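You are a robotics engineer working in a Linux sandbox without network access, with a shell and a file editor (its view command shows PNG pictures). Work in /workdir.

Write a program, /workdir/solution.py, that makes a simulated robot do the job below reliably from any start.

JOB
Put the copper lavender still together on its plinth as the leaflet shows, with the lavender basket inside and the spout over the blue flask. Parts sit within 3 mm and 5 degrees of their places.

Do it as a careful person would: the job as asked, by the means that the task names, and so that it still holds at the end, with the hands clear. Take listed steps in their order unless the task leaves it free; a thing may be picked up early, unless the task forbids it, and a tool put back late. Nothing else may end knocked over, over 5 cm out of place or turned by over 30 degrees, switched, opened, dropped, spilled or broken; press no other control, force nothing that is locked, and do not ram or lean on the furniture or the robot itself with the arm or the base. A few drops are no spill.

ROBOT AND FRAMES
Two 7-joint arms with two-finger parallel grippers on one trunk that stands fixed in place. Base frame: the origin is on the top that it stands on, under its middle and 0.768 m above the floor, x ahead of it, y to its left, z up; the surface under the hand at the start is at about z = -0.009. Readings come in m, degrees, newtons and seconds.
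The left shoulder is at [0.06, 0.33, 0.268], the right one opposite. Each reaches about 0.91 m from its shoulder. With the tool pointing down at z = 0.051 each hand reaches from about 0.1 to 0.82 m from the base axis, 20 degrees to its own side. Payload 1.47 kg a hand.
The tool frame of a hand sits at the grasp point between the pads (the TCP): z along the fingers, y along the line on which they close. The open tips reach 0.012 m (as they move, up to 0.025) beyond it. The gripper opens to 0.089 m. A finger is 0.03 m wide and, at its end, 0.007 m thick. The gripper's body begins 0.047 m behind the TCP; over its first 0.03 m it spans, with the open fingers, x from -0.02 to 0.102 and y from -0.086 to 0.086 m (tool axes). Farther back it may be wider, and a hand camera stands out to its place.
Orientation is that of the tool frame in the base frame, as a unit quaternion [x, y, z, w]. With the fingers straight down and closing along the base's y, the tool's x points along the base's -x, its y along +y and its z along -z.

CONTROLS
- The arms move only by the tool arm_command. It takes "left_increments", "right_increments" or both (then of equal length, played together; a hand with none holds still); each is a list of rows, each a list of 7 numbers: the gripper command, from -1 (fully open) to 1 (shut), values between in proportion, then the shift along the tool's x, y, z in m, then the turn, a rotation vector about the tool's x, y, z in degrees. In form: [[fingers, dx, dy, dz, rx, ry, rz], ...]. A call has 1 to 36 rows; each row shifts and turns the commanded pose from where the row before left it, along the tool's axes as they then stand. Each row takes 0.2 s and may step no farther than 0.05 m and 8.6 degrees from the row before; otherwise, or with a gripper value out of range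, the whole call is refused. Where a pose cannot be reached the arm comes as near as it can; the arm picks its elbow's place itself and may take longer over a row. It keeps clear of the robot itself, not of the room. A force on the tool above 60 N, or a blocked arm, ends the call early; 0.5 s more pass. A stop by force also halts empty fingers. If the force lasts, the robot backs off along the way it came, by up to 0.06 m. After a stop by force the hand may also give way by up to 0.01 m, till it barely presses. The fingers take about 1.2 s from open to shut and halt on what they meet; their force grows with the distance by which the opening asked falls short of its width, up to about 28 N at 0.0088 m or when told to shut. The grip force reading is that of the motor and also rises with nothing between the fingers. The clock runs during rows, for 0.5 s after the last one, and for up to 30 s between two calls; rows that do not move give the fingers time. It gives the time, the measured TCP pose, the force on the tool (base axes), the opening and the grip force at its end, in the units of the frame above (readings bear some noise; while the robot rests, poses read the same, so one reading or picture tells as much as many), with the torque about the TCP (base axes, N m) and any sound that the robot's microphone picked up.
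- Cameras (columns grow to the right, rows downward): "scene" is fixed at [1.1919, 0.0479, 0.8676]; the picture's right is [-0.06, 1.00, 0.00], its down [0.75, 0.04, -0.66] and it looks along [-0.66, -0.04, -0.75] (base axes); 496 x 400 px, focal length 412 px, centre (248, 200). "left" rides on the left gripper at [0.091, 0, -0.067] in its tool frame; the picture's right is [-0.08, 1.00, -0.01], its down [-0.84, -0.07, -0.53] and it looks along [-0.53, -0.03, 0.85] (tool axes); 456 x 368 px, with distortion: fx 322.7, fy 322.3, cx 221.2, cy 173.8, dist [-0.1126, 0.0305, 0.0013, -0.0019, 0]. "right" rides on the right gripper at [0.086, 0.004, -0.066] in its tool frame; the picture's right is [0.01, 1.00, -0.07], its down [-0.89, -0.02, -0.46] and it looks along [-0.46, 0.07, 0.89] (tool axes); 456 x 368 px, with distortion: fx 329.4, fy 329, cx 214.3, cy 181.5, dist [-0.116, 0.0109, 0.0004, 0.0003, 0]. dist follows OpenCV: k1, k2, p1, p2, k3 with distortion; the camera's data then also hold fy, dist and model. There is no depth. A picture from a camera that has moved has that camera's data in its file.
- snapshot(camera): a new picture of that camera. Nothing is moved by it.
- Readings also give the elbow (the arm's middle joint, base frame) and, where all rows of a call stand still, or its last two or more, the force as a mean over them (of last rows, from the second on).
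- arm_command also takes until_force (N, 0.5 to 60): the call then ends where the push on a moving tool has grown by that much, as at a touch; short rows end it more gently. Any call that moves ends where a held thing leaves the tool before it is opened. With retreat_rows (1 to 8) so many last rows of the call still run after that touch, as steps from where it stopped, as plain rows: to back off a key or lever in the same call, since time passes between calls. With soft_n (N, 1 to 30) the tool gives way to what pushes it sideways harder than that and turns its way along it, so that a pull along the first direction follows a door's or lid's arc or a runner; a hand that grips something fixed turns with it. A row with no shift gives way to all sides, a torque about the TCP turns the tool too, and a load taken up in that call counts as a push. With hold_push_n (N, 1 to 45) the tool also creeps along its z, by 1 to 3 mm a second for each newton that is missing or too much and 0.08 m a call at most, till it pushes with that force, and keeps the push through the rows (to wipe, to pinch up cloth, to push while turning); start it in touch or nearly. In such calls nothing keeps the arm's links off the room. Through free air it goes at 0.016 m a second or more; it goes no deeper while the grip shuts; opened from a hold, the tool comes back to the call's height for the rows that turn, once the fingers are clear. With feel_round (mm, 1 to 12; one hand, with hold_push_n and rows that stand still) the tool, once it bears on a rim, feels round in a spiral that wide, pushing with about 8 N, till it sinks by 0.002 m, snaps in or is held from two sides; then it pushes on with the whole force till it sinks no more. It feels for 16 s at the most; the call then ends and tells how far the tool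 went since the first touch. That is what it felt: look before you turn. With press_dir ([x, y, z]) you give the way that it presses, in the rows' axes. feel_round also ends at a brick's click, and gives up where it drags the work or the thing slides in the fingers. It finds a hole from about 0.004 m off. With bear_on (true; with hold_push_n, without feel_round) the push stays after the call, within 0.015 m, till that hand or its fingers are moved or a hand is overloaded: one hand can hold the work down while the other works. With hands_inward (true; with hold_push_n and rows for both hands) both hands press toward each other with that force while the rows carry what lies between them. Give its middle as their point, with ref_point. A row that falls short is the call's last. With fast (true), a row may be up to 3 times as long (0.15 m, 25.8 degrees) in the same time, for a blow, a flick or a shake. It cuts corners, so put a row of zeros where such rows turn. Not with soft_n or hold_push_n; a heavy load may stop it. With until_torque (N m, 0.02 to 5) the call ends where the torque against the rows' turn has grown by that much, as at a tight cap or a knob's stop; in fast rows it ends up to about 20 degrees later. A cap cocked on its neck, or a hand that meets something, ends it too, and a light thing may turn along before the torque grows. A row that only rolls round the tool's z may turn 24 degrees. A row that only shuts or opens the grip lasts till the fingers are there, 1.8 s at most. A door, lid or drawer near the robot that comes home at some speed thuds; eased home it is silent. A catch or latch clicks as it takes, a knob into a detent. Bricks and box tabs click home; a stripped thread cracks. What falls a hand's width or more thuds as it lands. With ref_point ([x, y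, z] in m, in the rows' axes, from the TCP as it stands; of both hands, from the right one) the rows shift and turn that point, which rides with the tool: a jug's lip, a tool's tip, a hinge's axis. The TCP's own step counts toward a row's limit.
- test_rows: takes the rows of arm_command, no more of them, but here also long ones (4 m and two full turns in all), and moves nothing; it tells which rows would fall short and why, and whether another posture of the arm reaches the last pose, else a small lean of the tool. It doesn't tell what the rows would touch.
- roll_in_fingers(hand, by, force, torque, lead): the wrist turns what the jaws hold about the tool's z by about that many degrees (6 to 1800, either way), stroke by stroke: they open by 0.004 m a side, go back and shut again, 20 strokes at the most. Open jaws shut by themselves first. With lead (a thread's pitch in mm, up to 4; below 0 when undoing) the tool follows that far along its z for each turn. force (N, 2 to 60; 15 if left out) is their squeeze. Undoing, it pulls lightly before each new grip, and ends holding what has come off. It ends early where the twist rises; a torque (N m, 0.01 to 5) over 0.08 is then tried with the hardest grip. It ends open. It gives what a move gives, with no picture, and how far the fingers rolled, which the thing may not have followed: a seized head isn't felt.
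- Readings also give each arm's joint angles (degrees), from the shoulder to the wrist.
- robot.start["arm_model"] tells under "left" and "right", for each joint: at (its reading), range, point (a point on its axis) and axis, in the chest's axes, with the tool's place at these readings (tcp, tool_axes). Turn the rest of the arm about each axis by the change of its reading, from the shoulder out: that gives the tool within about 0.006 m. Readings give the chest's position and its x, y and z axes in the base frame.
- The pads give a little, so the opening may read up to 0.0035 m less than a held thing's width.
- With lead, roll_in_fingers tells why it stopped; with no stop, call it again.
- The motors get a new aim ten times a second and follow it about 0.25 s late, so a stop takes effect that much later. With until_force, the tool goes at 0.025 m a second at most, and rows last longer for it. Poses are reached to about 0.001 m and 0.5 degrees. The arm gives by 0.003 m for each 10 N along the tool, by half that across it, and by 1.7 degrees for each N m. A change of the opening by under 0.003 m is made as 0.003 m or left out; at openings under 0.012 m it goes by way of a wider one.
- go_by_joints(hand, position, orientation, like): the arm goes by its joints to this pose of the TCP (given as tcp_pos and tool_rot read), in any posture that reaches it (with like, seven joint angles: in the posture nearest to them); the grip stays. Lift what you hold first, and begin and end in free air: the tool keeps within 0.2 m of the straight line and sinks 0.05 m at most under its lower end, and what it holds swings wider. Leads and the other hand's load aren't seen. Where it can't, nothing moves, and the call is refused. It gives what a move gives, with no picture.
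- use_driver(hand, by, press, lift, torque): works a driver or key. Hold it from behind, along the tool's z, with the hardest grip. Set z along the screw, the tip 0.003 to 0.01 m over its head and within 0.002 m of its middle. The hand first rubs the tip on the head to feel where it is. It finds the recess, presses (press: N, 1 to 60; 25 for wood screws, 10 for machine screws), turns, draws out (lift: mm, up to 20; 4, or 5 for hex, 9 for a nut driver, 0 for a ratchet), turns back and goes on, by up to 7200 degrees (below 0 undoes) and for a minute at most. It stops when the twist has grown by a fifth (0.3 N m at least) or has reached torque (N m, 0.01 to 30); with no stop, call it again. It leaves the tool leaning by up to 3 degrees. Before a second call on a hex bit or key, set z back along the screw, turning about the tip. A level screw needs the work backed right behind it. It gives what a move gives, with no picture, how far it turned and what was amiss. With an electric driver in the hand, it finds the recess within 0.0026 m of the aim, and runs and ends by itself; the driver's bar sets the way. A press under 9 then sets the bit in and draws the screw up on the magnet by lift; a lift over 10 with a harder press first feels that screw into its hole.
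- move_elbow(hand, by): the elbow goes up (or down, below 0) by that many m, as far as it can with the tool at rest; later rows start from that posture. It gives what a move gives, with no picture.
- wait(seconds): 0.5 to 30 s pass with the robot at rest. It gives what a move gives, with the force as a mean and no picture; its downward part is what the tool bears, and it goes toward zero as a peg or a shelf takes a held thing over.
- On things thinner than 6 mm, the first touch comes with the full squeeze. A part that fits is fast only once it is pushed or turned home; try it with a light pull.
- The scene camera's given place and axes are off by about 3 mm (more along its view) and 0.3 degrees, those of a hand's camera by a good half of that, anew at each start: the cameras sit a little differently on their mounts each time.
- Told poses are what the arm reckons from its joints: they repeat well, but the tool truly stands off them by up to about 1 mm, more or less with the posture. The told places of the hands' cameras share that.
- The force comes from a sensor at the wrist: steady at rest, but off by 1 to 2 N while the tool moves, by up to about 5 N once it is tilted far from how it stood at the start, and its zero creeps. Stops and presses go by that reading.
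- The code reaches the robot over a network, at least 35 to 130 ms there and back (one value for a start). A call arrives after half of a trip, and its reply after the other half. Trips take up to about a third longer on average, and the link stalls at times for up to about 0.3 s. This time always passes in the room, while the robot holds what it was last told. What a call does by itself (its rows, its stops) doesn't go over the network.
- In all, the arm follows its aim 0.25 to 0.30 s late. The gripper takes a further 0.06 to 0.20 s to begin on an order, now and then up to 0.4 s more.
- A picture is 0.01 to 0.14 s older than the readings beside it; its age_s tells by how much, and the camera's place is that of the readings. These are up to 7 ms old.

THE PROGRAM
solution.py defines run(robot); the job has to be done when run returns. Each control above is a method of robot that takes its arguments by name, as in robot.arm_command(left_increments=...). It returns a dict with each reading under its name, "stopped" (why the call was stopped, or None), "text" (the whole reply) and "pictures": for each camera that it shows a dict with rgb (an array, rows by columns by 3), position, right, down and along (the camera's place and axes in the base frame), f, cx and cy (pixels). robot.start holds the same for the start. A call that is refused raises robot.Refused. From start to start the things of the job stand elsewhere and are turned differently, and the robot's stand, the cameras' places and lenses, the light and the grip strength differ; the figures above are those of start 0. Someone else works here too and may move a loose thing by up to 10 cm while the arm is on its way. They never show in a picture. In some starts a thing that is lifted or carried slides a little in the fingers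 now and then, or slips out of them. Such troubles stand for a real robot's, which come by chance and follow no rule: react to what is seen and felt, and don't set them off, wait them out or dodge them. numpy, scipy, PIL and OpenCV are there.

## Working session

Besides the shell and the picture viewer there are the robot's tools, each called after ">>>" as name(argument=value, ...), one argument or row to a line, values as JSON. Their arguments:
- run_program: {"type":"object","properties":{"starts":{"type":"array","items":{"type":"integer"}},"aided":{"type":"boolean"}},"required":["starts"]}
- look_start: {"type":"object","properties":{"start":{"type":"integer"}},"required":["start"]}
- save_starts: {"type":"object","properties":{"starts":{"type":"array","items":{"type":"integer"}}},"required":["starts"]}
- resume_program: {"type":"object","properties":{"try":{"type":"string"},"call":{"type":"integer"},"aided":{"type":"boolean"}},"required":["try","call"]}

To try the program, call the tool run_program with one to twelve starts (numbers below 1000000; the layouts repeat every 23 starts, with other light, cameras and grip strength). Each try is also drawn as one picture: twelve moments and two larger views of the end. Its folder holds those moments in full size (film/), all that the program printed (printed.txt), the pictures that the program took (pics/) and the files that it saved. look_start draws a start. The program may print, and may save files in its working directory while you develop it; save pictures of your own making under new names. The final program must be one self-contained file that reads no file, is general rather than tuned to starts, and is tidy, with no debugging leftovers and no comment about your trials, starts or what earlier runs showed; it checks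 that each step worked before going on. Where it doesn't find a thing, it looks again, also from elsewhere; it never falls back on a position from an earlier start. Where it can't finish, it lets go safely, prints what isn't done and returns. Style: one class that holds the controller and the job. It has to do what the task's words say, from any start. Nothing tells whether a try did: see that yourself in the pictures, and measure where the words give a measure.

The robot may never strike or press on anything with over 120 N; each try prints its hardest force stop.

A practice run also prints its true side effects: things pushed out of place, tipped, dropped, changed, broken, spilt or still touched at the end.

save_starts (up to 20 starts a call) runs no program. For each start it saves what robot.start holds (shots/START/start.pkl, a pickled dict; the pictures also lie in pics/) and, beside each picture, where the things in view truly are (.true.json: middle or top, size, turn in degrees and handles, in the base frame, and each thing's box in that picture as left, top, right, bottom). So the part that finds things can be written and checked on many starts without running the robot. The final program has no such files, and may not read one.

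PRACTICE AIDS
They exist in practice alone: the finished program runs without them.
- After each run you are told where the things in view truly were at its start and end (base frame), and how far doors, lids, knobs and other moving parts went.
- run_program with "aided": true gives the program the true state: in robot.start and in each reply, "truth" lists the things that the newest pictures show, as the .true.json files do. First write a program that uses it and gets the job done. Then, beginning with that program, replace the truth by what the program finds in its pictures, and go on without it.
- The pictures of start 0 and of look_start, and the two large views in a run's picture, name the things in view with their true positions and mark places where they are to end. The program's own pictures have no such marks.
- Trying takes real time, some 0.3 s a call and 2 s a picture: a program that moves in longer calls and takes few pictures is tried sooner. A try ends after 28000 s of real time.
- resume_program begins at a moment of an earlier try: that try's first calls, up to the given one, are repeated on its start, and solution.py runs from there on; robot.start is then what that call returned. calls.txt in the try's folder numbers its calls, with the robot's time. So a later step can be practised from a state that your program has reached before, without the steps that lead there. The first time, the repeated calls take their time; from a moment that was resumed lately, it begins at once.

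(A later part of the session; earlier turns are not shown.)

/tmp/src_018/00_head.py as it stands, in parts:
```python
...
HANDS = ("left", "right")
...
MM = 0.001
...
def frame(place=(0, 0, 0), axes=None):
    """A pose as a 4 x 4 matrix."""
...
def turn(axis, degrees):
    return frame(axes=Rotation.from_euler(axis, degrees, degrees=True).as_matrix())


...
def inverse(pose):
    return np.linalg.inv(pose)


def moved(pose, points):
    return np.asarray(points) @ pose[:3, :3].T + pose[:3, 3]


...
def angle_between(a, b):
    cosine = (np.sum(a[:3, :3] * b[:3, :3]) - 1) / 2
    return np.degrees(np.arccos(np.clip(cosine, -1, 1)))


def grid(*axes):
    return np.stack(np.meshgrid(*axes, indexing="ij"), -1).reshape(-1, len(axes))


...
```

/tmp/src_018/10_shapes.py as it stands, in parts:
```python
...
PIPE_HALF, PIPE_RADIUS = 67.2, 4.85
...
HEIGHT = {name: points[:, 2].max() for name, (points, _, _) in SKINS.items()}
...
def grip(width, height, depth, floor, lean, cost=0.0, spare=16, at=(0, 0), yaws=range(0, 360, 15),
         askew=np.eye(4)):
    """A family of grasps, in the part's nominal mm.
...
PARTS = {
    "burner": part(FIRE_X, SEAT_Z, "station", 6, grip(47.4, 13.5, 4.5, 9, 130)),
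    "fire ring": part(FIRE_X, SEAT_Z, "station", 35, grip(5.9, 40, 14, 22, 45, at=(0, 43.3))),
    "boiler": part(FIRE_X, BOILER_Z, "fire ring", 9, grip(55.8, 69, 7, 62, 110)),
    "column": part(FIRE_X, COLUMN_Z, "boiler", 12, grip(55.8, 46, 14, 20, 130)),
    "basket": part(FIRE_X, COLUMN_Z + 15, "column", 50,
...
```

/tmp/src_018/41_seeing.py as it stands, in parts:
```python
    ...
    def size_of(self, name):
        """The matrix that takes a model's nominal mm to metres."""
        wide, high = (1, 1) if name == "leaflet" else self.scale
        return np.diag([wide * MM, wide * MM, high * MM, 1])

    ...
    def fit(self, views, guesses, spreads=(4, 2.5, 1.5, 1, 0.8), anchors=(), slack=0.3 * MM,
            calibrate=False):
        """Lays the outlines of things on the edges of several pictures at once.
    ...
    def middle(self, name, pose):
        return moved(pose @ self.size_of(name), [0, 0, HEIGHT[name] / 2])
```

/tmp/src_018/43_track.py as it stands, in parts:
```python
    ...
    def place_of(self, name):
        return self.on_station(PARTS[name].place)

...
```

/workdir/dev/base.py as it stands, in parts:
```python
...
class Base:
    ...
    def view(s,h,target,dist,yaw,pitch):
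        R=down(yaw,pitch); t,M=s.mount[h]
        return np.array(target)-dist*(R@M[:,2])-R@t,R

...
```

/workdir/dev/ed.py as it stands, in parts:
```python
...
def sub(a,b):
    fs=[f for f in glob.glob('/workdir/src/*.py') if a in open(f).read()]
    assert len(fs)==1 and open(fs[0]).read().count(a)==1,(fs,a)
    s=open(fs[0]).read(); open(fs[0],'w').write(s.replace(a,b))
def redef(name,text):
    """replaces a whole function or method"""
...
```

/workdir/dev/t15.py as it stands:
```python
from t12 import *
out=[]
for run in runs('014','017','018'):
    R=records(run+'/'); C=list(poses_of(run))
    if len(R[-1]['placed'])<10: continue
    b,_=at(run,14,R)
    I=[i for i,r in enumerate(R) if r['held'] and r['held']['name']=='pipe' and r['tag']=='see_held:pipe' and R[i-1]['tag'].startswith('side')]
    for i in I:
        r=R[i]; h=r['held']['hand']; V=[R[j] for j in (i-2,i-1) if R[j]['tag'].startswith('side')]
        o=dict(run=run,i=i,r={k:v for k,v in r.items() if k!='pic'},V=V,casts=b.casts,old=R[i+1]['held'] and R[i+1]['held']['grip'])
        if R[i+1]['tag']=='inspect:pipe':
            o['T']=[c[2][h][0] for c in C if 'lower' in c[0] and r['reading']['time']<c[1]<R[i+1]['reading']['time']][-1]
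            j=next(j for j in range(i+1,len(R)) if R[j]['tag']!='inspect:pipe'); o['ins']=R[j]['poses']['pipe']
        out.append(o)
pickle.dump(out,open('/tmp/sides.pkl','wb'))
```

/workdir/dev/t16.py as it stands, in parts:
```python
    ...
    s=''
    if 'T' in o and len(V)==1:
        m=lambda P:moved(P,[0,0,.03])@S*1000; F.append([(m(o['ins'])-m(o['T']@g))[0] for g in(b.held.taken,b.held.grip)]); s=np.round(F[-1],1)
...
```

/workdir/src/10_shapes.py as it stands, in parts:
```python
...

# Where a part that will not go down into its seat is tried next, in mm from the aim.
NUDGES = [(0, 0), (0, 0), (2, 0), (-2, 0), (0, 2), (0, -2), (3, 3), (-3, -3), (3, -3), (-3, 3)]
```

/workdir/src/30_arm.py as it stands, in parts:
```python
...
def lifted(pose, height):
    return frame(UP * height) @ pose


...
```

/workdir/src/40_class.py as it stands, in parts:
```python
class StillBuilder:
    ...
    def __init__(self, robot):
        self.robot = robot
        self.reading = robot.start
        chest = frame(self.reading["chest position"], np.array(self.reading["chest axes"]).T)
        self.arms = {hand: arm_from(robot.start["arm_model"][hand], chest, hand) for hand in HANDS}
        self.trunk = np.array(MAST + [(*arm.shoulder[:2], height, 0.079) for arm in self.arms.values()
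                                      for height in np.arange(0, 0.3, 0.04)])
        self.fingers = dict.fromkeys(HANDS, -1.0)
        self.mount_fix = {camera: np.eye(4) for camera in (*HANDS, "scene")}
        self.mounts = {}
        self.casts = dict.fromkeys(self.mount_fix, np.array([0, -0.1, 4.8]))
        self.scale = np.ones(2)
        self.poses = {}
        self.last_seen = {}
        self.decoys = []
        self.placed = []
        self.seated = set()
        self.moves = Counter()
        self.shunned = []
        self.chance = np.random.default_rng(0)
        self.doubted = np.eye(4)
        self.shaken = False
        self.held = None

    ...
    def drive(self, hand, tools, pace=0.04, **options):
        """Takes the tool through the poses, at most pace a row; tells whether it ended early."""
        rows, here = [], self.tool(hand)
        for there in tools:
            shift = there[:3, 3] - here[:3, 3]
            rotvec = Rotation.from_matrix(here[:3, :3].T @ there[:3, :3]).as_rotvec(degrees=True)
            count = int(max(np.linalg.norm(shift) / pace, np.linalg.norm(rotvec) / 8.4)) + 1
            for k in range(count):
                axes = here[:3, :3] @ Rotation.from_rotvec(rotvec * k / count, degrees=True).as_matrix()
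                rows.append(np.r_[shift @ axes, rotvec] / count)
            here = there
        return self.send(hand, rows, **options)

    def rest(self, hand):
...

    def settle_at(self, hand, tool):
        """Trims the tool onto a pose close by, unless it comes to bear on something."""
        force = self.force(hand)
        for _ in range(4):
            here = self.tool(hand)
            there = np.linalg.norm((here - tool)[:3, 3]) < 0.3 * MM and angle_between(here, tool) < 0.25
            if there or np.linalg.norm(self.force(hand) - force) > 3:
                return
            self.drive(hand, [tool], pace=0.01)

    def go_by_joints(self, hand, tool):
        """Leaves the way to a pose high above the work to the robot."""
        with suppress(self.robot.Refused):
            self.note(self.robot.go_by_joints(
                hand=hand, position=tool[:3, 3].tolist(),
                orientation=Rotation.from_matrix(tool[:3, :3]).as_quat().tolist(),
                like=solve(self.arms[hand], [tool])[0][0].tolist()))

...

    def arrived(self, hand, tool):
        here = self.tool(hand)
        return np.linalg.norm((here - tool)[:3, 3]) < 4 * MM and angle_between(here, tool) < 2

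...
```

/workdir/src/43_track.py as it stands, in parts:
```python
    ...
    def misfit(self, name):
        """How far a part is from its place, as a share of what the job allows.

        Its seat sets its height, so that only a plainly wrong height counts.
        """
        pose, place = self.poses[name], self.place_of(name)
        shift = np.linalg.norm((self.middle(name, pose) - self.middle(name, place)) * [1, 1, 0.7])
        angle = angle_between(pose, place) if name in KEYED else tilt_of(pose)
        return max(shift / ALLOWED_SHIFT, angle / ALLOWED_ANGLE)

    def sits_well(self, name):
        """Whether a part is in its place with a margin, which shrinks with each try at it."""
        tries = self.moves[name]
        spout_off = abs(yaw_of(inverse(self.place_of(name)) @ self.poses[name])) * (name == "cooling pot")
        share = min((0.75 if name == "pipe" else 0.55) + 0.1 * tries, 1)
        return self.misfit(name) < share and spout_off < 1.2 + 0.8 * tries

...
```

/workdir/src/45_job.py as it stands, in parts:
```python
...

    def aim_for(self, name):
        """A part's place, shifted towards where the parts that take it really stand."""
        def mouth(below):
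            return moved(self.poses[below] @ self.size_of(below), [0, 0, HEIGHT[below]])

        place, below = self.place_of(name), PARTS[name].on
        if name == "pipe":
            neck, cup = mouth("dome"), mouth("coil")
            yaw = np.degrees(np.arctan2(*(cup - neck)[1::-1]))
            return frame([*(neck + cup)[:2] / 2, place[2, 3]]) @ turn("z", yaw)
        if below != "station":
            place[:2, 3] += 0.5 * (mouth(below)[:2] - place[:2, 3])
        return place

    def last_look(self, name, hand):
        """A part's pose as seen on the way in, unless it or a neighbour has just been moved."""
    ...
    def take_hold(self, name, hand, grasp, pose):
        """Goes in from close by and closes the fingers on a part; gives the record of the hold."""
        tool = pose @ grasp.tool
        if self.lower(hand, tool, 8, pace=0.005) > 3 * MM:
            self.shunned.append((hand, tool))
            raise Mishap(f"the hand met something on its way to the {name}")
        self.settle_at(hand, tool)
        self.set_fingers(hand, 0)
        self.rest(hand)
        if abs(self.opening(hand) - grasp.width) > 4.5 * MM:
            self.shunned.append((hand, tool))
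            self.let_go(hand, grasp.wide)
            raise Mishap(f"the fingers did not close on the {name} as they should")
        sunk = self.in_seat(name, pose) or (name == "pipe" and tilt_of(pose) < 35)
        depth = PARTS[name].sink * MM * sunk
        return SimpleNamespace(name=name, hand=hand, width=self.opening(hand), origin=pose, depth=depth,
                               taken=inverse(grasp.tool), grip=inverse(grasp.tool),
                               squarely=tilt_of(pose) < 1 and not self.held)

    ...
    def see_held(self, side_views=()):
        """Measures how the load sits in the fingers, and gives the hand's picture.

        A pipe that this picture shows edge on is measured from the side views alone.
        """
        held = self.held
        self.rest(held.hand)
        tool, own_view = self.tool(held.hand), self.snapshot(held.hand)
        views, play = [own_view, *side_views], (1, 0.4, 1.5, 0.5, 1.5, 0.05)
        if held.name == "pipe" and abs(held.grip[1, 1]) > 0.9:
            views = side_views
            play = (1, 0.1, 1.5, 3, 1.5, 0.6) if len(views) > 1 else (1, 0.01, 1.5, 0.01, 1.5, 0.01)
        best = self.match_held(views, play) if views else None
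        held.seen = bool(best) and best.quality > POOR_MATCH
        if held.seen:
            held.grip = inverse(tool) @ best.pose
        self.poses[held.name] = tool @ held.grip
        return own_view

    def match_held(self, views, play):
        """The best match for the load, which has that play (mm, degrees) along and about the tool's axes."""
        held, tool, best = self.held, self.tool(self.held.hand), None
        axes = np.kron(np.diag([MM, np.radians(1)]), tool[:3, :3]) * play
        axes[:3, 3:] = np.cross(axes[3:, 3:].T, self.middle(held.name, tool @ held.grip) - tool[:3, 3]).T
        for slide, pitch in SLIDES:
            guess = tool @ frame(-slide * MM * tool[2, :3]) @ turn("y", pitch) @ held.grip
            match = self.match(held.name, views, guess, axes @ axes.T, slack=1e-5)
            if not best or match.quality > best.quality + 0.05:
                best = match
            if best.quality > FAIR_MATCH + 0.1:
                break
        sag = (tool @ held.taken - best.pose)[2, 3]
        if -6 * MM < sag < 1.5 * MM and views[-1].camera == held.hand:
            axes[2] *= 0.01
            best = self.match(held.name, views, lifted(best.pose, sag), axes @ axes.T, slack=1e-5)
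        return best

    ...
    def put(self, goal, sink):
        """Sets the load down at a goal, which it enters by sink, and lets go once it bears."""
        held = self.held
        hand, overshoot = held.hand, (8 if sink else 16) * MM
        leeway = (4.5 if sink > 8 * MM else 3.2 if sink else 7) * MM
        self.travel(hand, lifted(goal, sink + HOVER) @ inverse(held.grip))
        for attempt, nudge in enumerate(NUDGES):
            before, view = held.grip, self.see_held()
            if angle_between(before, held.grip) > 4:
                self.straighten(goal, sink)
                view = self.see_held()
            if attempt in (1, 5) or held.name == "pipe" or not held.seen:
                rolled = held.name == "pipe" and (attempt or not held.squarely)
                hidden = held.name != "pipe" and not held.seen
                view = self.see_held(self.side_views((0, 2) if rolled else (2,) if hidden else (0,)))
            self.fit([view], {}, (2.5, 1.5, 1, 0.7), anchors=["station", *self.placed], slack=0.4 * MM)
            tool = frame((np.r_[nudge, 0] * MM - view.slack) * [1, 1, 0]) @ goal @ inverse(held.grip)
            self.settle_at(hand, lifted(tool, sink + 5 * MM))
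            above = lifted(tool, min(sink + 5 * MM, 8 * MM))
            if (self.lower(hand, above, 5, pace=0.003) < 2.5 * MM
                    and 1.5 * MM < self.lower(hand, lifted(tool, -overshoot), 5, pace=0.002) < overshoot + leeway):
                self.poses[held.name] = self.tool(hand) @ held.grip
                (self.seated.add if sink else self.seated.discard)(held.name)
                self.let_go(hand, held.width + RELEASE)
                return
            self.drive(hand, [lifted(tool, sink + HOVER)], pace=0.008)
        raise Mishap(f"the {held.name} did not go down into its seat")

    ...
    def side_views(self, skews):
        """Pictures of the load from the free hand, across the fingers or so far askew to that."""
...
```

```bash
cd /workdir/dev && export OMP_NUM_THREADS=1 && grep -H "inspect:pipe *LOST" ../runs/01[478]_*/log.txt | cut -c1-150; sed -i "s/o\['ins'\]=R\[j\]\['poses'\]\['pipe'\]/o['ins']=R[j]['poses'].get('pipe')/" t15.py && sed -i "s/if 'T' in o and/if o.get('ins') is not None and/" t16.py && python3 t15.py && python3 t16.py | sed 's/  */ /g'
```

```text
../runs/014_start9/log.txt:[866s v112 cpu6.6] inspect:pipe  LOST q 0.25/22
../runs/017_start30/log.txt:[834s v114 cpu6.5] inspect:pipe  LOST q 0.33/22
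014 24 105 1 1 slack [ 0.1 -2.1 1.4] nom [-1.4 0.1 0.2] new [-0.1 0.1 1.3] tilt 1.3 1.5 /1 [-0. -0.5 -0. ] [ 1.1 -0.4]
014 27 112 1 1 slack [-0.7 0.5 -0.2] nom [0.2 0.3 1.1] new [-0.3 0.3 1.1] tilt 0.6 0.6 /0 [-0. -0.2 0. ] [-0.1 0.2]
014 39 124 1 1 slack [-0.7 -0.3 0.4] nom [-0.2 -0. 2. ] new [-0.3 -0. 1.1] tilt 1.0 1.0 /1 [ 0. -0. -0.] [-0.8 -0.7]
014 54 108 1 1 slack [ 1.2 0.4 -0.2] nom [0.3 0.8 1. ] new [0.4 0.8 1.2] tilt 0.4 0.7 /1 [-0. -0.3 0. ] [-0.3 -0.6]
014 57 107 1 1 slack [-0.3 1.1 1.1] nom [0.6 1.8 0.7] new [0.3 1.8 0.6] tilt 2.9 3.0 /0 [-0. 0.5 0. ] [-0.3 0.1]
014 6 103 1 1 slack [ 0.3 -1. 0.7] nom [ 0.3 -1.1 0.4] new [ 0.4 -1.1 1.6] tilt 1.5 1.5 /1 [-0. -0.1 0. ] [-1.4 -1.6]
014 60 106 1 1 slack [ 0.7 -0.2 -0. ] nom [-0.2 0.7 1. ] new [0.6 0.7 2.1] tilt 1.3 1.6 /0 [-0. -1. -0.] [-0.9 -2. ]
017 22 119 1 1 slack [ 0.6 0.1 -1. ] nom [-0. 0.4 1.3] new [0.6 0.5 0.6] tilt 1.7 1.7 /0 [-0. -0. 0.] [ 0.5 -0.2]
017 26 103 1 1 slack [ 1.1 -0.8 1. ] nom [-0.5 0.2 0.6] new [0.9 0.2 2. ] tilt 0.6 0.6 /1 [-0. -0.2 0. ] [ 0.6 -0.9]
017 30 107 2 1 slack [-0.3 -0.3 0.8] nom [5.6 3.3 2. ] new [ 7.3 5.2 -0. ] tilt 1.7 4.0 /23 [2.2 0.2 0.9] 
017 30 111 2 1 slack [-0.8 -0.1 0.5] nom [ 9.4 4.8 -0.4] new [ 7.1 2.4 -0.8] tilt 1.5 5.6 /29 [-2.8 5.4 0.8] 
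017 30 128 2 1 slack [ 1.8 -1.2 0.9] nom [ 0.9 0.7 -1.1] new [ 1.1 -0.9 2.2] tilt 0.1 2.2 /2 [-1.8 -1.4 0.2] 
017 33 101 1 1 slack [ 0.1 -0.2 0.5] nom [-0. -0.3 0.9] new [ 0.1 -0.3 1.7] tilt 2.4 2.4 /3 [ 0. 0.1 -0. ] [0.4 0.3]
017 35 101 1 1 slack [0.2 0.3 0. ] nom [0.6 0.6 0.9] new [0.6 0.6 0.7] tilt 2.0 2.1 /2 [-0. -0.2 -0. ] [-0.3 -0.4]
017 38 101 1 1 slack [-1. 0.8 -1.2] nom [-0.7 -0.2 0.2] new [-1. -0.2 0.2] tilt 0.2 0.5 /0 [-0. -0.4 -0. ] [0.4 0.6]
017 42 131 1 1 slack [-0.5 0.9 -0.2] nom [-1.2 -0. 0.4] new [-0.8 -0. 1.3] tilt 0.2 0.5 /0 [-0. -0.3 0. ] [-0. -0.6]
017 9 149 1 1 slack [0.1 0.2 0.4] nom [0. 0.4 0.8] new [0.2 0.4 1.4] tilt 1.3 1.3 /1 [-0. 0.2 0. ] [ 0. -0.1]
018 46 100 1 1 slack [-1.2 1.3 -1.2] nom [-0.8 -0. 1. ] new [-1.2 0. 1. ] tilt 0.5 0.5 /0 [-0. 0.1 -0. ] [0.1 0.5]
018 47 105 1 1 slack [-3.1 3.3 -2. ] nom [ 1.3 0.6 -0.1] new [ 0.9 0.6 -0.4] tilt 2.8 2.8 /2 [ 0. 0.1 -0. ] 
018 47 109 2 1 slack [-3.2 2.7 -2.5] nom [ 0.7 0.2 -0.3] new [ 0.4 0.9 -0.5] tilt 4.3 5.0 /4 [ 0.8 -0.6 0.1] 
018 47 113 2 1 slack [-2.8 2.9 -2. ] nom [ 1. 1.7 -0.5] new [ 1.5 0.1 -0.8] tilt 3.5 1.5 /0 [-2. -0.3 0.3] 
018 47 117 2 1 slack [-2.4 3.1 -2.4] nom [ 0.6 2. -0.3] new [ 1. 0.1 -0.4] tilt 5.7 3.5 /2 [-2.2 -0.2 0.7] 
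018 47 121 2 1 slack [-2.5 2.9 -2.3] nom [ 1.4 2.4 -1.3] new [ 1.3 0.3 -1.2] tilt 4.9 2.3 /0 [-2.5 0.2 0.6] 
018 47 125 2 1 slack [-2.8 2.7 -2.6] nom [ 1.6 3.1 -0.7] new [ 1.2 -0.1 -0.8] tilt 4.9 1.2 /1 [-3.9 0.7 0.9] 
018 47 129 2 1 slack [-2.3 2.7 -2.2] nom [ 1.4 2.1 -1.1] new [ 0.6 -0.4 -0.8] tilt 6.9 3.8 /2 [-3.1 0.8 0.4] 
018 47 138 1 1 slack [-2.4 3. -2.7] nom [ 0.4 0.5 -0.7] new [ 0.5 0.5 -1.1] tilt 2.3 2.3 /2 [-0. 0.4 0. ] 
018 47 142 2 1 slack [-2.1 3.1 -2.1] nom [ 0.8 1.5 -0.9] new [ 1.1 -0. -1.2] tilt 3.5 1.7 /1 [-1.9 0.3 0.4] 
018 47 146 2 1 slack [-2.4 2.9 -2.1] nom [ 1.4 2.7 -0.4] new [ 1.3 0.4 -0.1] tilt 5.4 2.7 /1 [-2.7 0.7 0.7] 
018 47 150 2 1 slack [-2. 2.9 -2.3] nom [ 1.1 2. -1.2] new [ 0.5 0.4 -1.1] tilt 5.5 3.4 /2 [-1.9 1.2 0.5] 
018 47 154 2 1 slack [-2.2 3. -2. ] nom [ 0.5 3.2 -1.8] new [ 0.8 -0. -1. ] tilt 5.2 1.7 /1 [-3.7 0.5 0.8] 
018 47 158 2 1 slack [-2.7 2.7 -2.4] nom [ 0.6 4.2 -1.4] new [ 0.7 0.1 -1. ] tilt 6.5 1.7 /0 [-4.8 0.7 1. ] 
018 47 162 2 1 slack [-2.4 2.9 -1.6] nom [ 0.9 2.5 -1.7] new [ 1.3 0.2 -0.3] tilt 5.7 3.2 /1 [-2.5 0.7 0.7] 
018 48 107 1 1 slack [-0.7 0.5 -0.6] nom [-0.1 1.2 1.2] new [0.3 1.2 0.7] tilt 1.0 1.1 /0 [-0. 0.4 0. ] [-0.3 -0.6]
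018 50 126 1 1 slack [-0.7 0.4 -2. ] nom [-1.3 0.3 1.4] new [-0.9 0.3 0.6] tilt 0.3 0.7 /1 [ 0. -0.5 0. ] 
018 50 130 2 1 slack [-1.1 -0.1 -1.9] nom [-1.1 0.2 1.4] new [-0.7 0.1 1. ] tilt 3.5 3.4 /5 [-0. -1.2 0.2] 
018 51 156 1 1 slack [ 1.7 0.4 -0.1] nom [-0.3 0.3 1. ] new [0.4 0.3 1.5] tilt 0.2 0.4 /0 [0. 0.3 0. ] [-1.2 -1.8]
018 52 104 1 1 slack [ 0.7 0.2 -0.5] nom [-0.1 0.2 -0.2] new [-0.1 0.2 -0.2] tilt 0.1 0.3 /1 [-0. 0.2 0. ] [-0.5 -0.4]
018 59 100 1 1 slack [ 0.7 -2. 0.3] nom [ 0.1 -0.5 1. ] new [ 0.6 -0.5 1.8] tilt 1.7 1.7 /2 [-0. 0.1 0. ] 
018 59 104 2 1 slack [ 0.6 -1.9 0.4] nom [-0.1 -0.2 1. ] new [ 0. -0.7 2.1] tilt 3.2 3.8 /4 [-0.6 -0. 0.2] 
018 62 107 1 1 slack [-0.7 0.7 -0. ] nom [0.9 0. 0.3] new [ 0.1 -0. 0.2] tilt 0.3 0.3 /0 [-0. 0. -0.] [-1.5 -0.7]
018 63 100 1 1 slack [ 0.5 -0.2 1. ] nom [-0.3 0.2 0.8] new [-0.9 0.2 1.4] tilt 0.9 1.0 /1 [-0. 0.2 0. ] [-1. -0.3]
018 64 151 1 1 slack [ 1.8 -2.3 1.7] nom [-0.8 -0.5 0.1] new [ 0.8 -0.5 1.3] tilt 0.3 0.3 /1 [-0. -0. -0.] [ 0.2 -1.3]
018 67 107 1 1 slack [ 0.8 0.7 -0.8] nom [-0. -0.7 -0.1] new [-0.2 -0.6 -0.4] tilt 1.2 1.2 /1 [ 0. 0.1 -0. ] [-1.2 -1. ]
018 83 110 1 1 slack [0.6 1.4 0.6] nom [-0.1 -1.2 0.8] new [ 0.1 -1.2 0.7] tilt 2.3 2.3 /1 [0. 0.2 0. ] [-1.4 -1.5]
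[-0.13 0.15 0.67 0.08 0.15 0.89] [0.62 0.63 0.56 0.59 0.63 0.76] [-0.35 -0.57] [0.71 0.7 ]
```

```bash
cd /workdir/dev && export OMP_NUM_THREADS=1 && grep -n "def moved" -A4 ../src/00_head.py && python3 - <<'E'
from ed import *
sub('''        views, play = [own_view, *side_views], (1, 0.4, 1.5, 0.5, 1.5, 0.05)
        if held.name == "pipe" and abs(held.grip[1, 1]) > 0.9:
            views = side_views
            play = (1, 0.1, 1.5, 3, 1.5, 0.6) if len(views) > 1 else (1, 0.01, 1.5, 0.01, 1.5, 0.01)
''','''        edge_on = held.name == "pipe" and abs(held.grip[1, 1]) > 0.9
        views = side_views if edge_on else [own_view, *side_views]
        play = ROLLING_PLAY if len(side_views) > 1 else FLAT_PLAY if edge_on else USUAL_PLAY
''')
sub('''"""The best match for the load, which has that play (mm, degrees) along and about the tool's axes."""''','''"""The best match for the load, which has that much play in the fingers."""''')
sub('''# Where a part that will not go down''','''# A held part's play: mm along the tool's axes, then degrees about them.
USUAL_PLAY = (1, 0.4, 1.5, 0.5, 1.5, 0.05)
FLAT_PLAY = (1, 0.01, 1.5, 0.01, 1.5, 0.01)
ROLLING_PLAY = (1, 0.1, 1.5, 3, 1.5, 0.6)

# Where a part that will not go down''')
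redef('settle_at','')
sub('''        self.settle_at(hand, tool)
''','')
sub('''            before, view = held.grip, self.see_held()
''','''            before, view, shift = held.grip, self.see_held(), np.r_[nudge, 0] * MM
''')
sub('''                view = self.see_held(self.side_views((0, 2) if rolled else (2,) if hidden else (0,)))
            self.fit([view], {}, (2.5, 1.5, 1, 0.7), anchors=["station", *self.placed], slack=0.4 * MM)
            tool = frame((np.r_[nudge, 0] * MM - view.slack) * [1, 1, 0]) @ goal @ inverse(held.grip)
            self.settle_at(hand, lifted(tool, sink + 5 * MM))
''','''                self.see_held(self.side_views((0, 2) if rolled else (2,) if hidden else (0,)))
            else:
                self.fit([view], {}, (2.5, 1.5, 1, 0.7), anchors=["station", *self.placed], slack=0.4 * MM)
                shift[:2] -= 0.5 * view.slack[:2]
            tool = frame(shift) @ goal @ inverse(held.grip)
            self.drive(hand, [lifted(tool, sink + 5 * MM)], pace=0.01)
''')
sub('''        """Takes the tool through the poses, at most pace a row; tells whether it ended early."""
        rows, here = [], self.tool(hand)
''','''        """Takes the tool through the poses, at most pace a row; tells whether it ended early.

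        Rows go on from the pose last commanded, which the arm always misses by a little.
        """
        rows, here = [], self.tool(hand)
        if self.arrived(hand, self.aims[hand], 2 * MM, 0.7):
            here = 0.25 * here + 0.75 * self.aims[hand]
''')
sub('''            here = there
        return self.send''','''            here = there
        self.aims[hand] = here
        return self.send''')
sub('''    def arrived(self, hand, tool):
        here = self.tool(hand)
        return np.linalg.norm((here - tool)[:3, 3]) < 4 * MM and angle_between(here, tool) < 2''','''    def arrived(self, hand, tool, shift=4 * MM, angle=2):
        here = self.tool(hand)
        return np.linalg.norm((here - tool)[:3, 3]) < shift and angle_between(here, tool) < angle''')
sub('''        """Leaves the way to a pose high above the work to the robot."""
''','''        """Leaves the way to a pose in free air to the robot, which ends in the planned posture."""
        self.aims[hand] = tool
''')
sub('''        self.fingers = dict.fromkeys(HANDS, -1.0)
''','''        self.fingers = dict.fromkeys(HANDS, -1.0)
        self.aims = {hand: self.tool(hand) for hand in HANDS}
''')
sub('''        Its seat sets its height, so that only a plainly wrong height counts.
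        """
        pose, place = self.poses[name], self.place_of(name)
        shift = np.linalg.norm((self.middle(name, pose) - self.middle(name, place)) * [1, 1, 0.7])
''','''        Its seat sets its height, so that only a plainly wrong height counts. The pipe is
        judged at its legs, which take the dome and the coil with them.
        """
        pose, place = self.poses[name], self.place_of(name)
        marks = grid((-PIPE_HALF, PIPE_HALF) if name == "pipe" else [0], [0], [HEIGHT[name] / 2])
        shift = np.linalg.norm(moved((pose - place) @ self.size_of(name), marks) * [1, 1, 0.7], axis=1).max()
''')
sub('(0.75 if name == "pipe" else 0.55)','(0.68 if name == "pipe" else 0.55)')
redef('aim_for','''    def aim_for(self, name):
        """A part's place, shifted halfway to where the parts that take it really stand."""
        def mouth(below):
            between = (self.poses[below] + self.place_of(below)) / 2
            return moved(between @ self.size_of(below), [0, 0, HEIGHT[below]])

        place, below = self.place_of(name), PARTS[name].on
        if name == "pipe":
            neck, cup = mouth("dome"), mouth("coil")
            yaw = np.degrees(np.arctan2(*(cup - neck)[1::-1]))
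            return frame([*(neck + cup)[:2] / 2, place[2, 3]]) @ turn("z", yaw)
        if below != "station":
            place[:2, 3] = mouth(below)[:2]
        return place
''')
E
sed -n '/def set_fingers/,/def travel/p' ../src/40_class.py; python3 t16.py | tail -1; grep -n "def grid" -A3 ../src/*.py
```

```text
53:def moved(pose, points):
54-    return np.asarray(points) @ pose[:3, :3].T + pose[:3, 3]
55-
56-
57-def tilt_of(pose):
    def set_fingers(self, hand, opening):
        self.fingers[hand] = float(np.clip(1 - 2 * opening / FULL_OPENING, -1, 1))

    def go_by_joints(self, hand, tool):
        """Leaves the way to a pose in free air to the robot, which ends in the planned posture."""
        self.aims[hand] = tool
        with suppress(self.robot.Refused):
            self.note(self.robot.go_by_joints(
                hand=hand, position=tool[:3, 3].tolist(),
                orientation=Rotation.from_matrix(tool[:3, :3]).as_quat().tolist(),
                like=solve(self.arms[hand], [tool])[0][0].tolist()))

    def travel(self, hand, tool):
[-0.13  0.15  0.67  0.08  0.15  0.89] [0.62 0.63 0.56 0.59 0.63 0.76] [-0.35 -0.57] [0.71 0.7 ]
../src/00_head.py:70:def grid(*axes):
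../src/00_head.py-71-    return np.stack(np.meshgrid(*axes, indexing="ij"), -1).reshape(-1, len(axes))
../src/00_head.py-72-
../src/00_head.py-73-
```

```bash
cd /workdir && wc -l src/*.py && ls runs | tail -20
```

```text
    93 src/00_head.py
   394 src/10_shapes.py
   120 src/20_pictures.py
   137 src/30_arm.py
   521 src/40_class.py
   136 src/41_seeing.py
   187 src/42_finding.py
   233 src/43_track.py
   284 src/45_job.py
  2105 total
017_start33
017_start34
017_start35
017_start38
017_start42
017_start43
017_start9
018_start46
018_start47
018_start48
018_start50
018_start51
018_start52
018_start59
018_start62
018_start63
018_start64
018_start67
018_start83
019_start0
```

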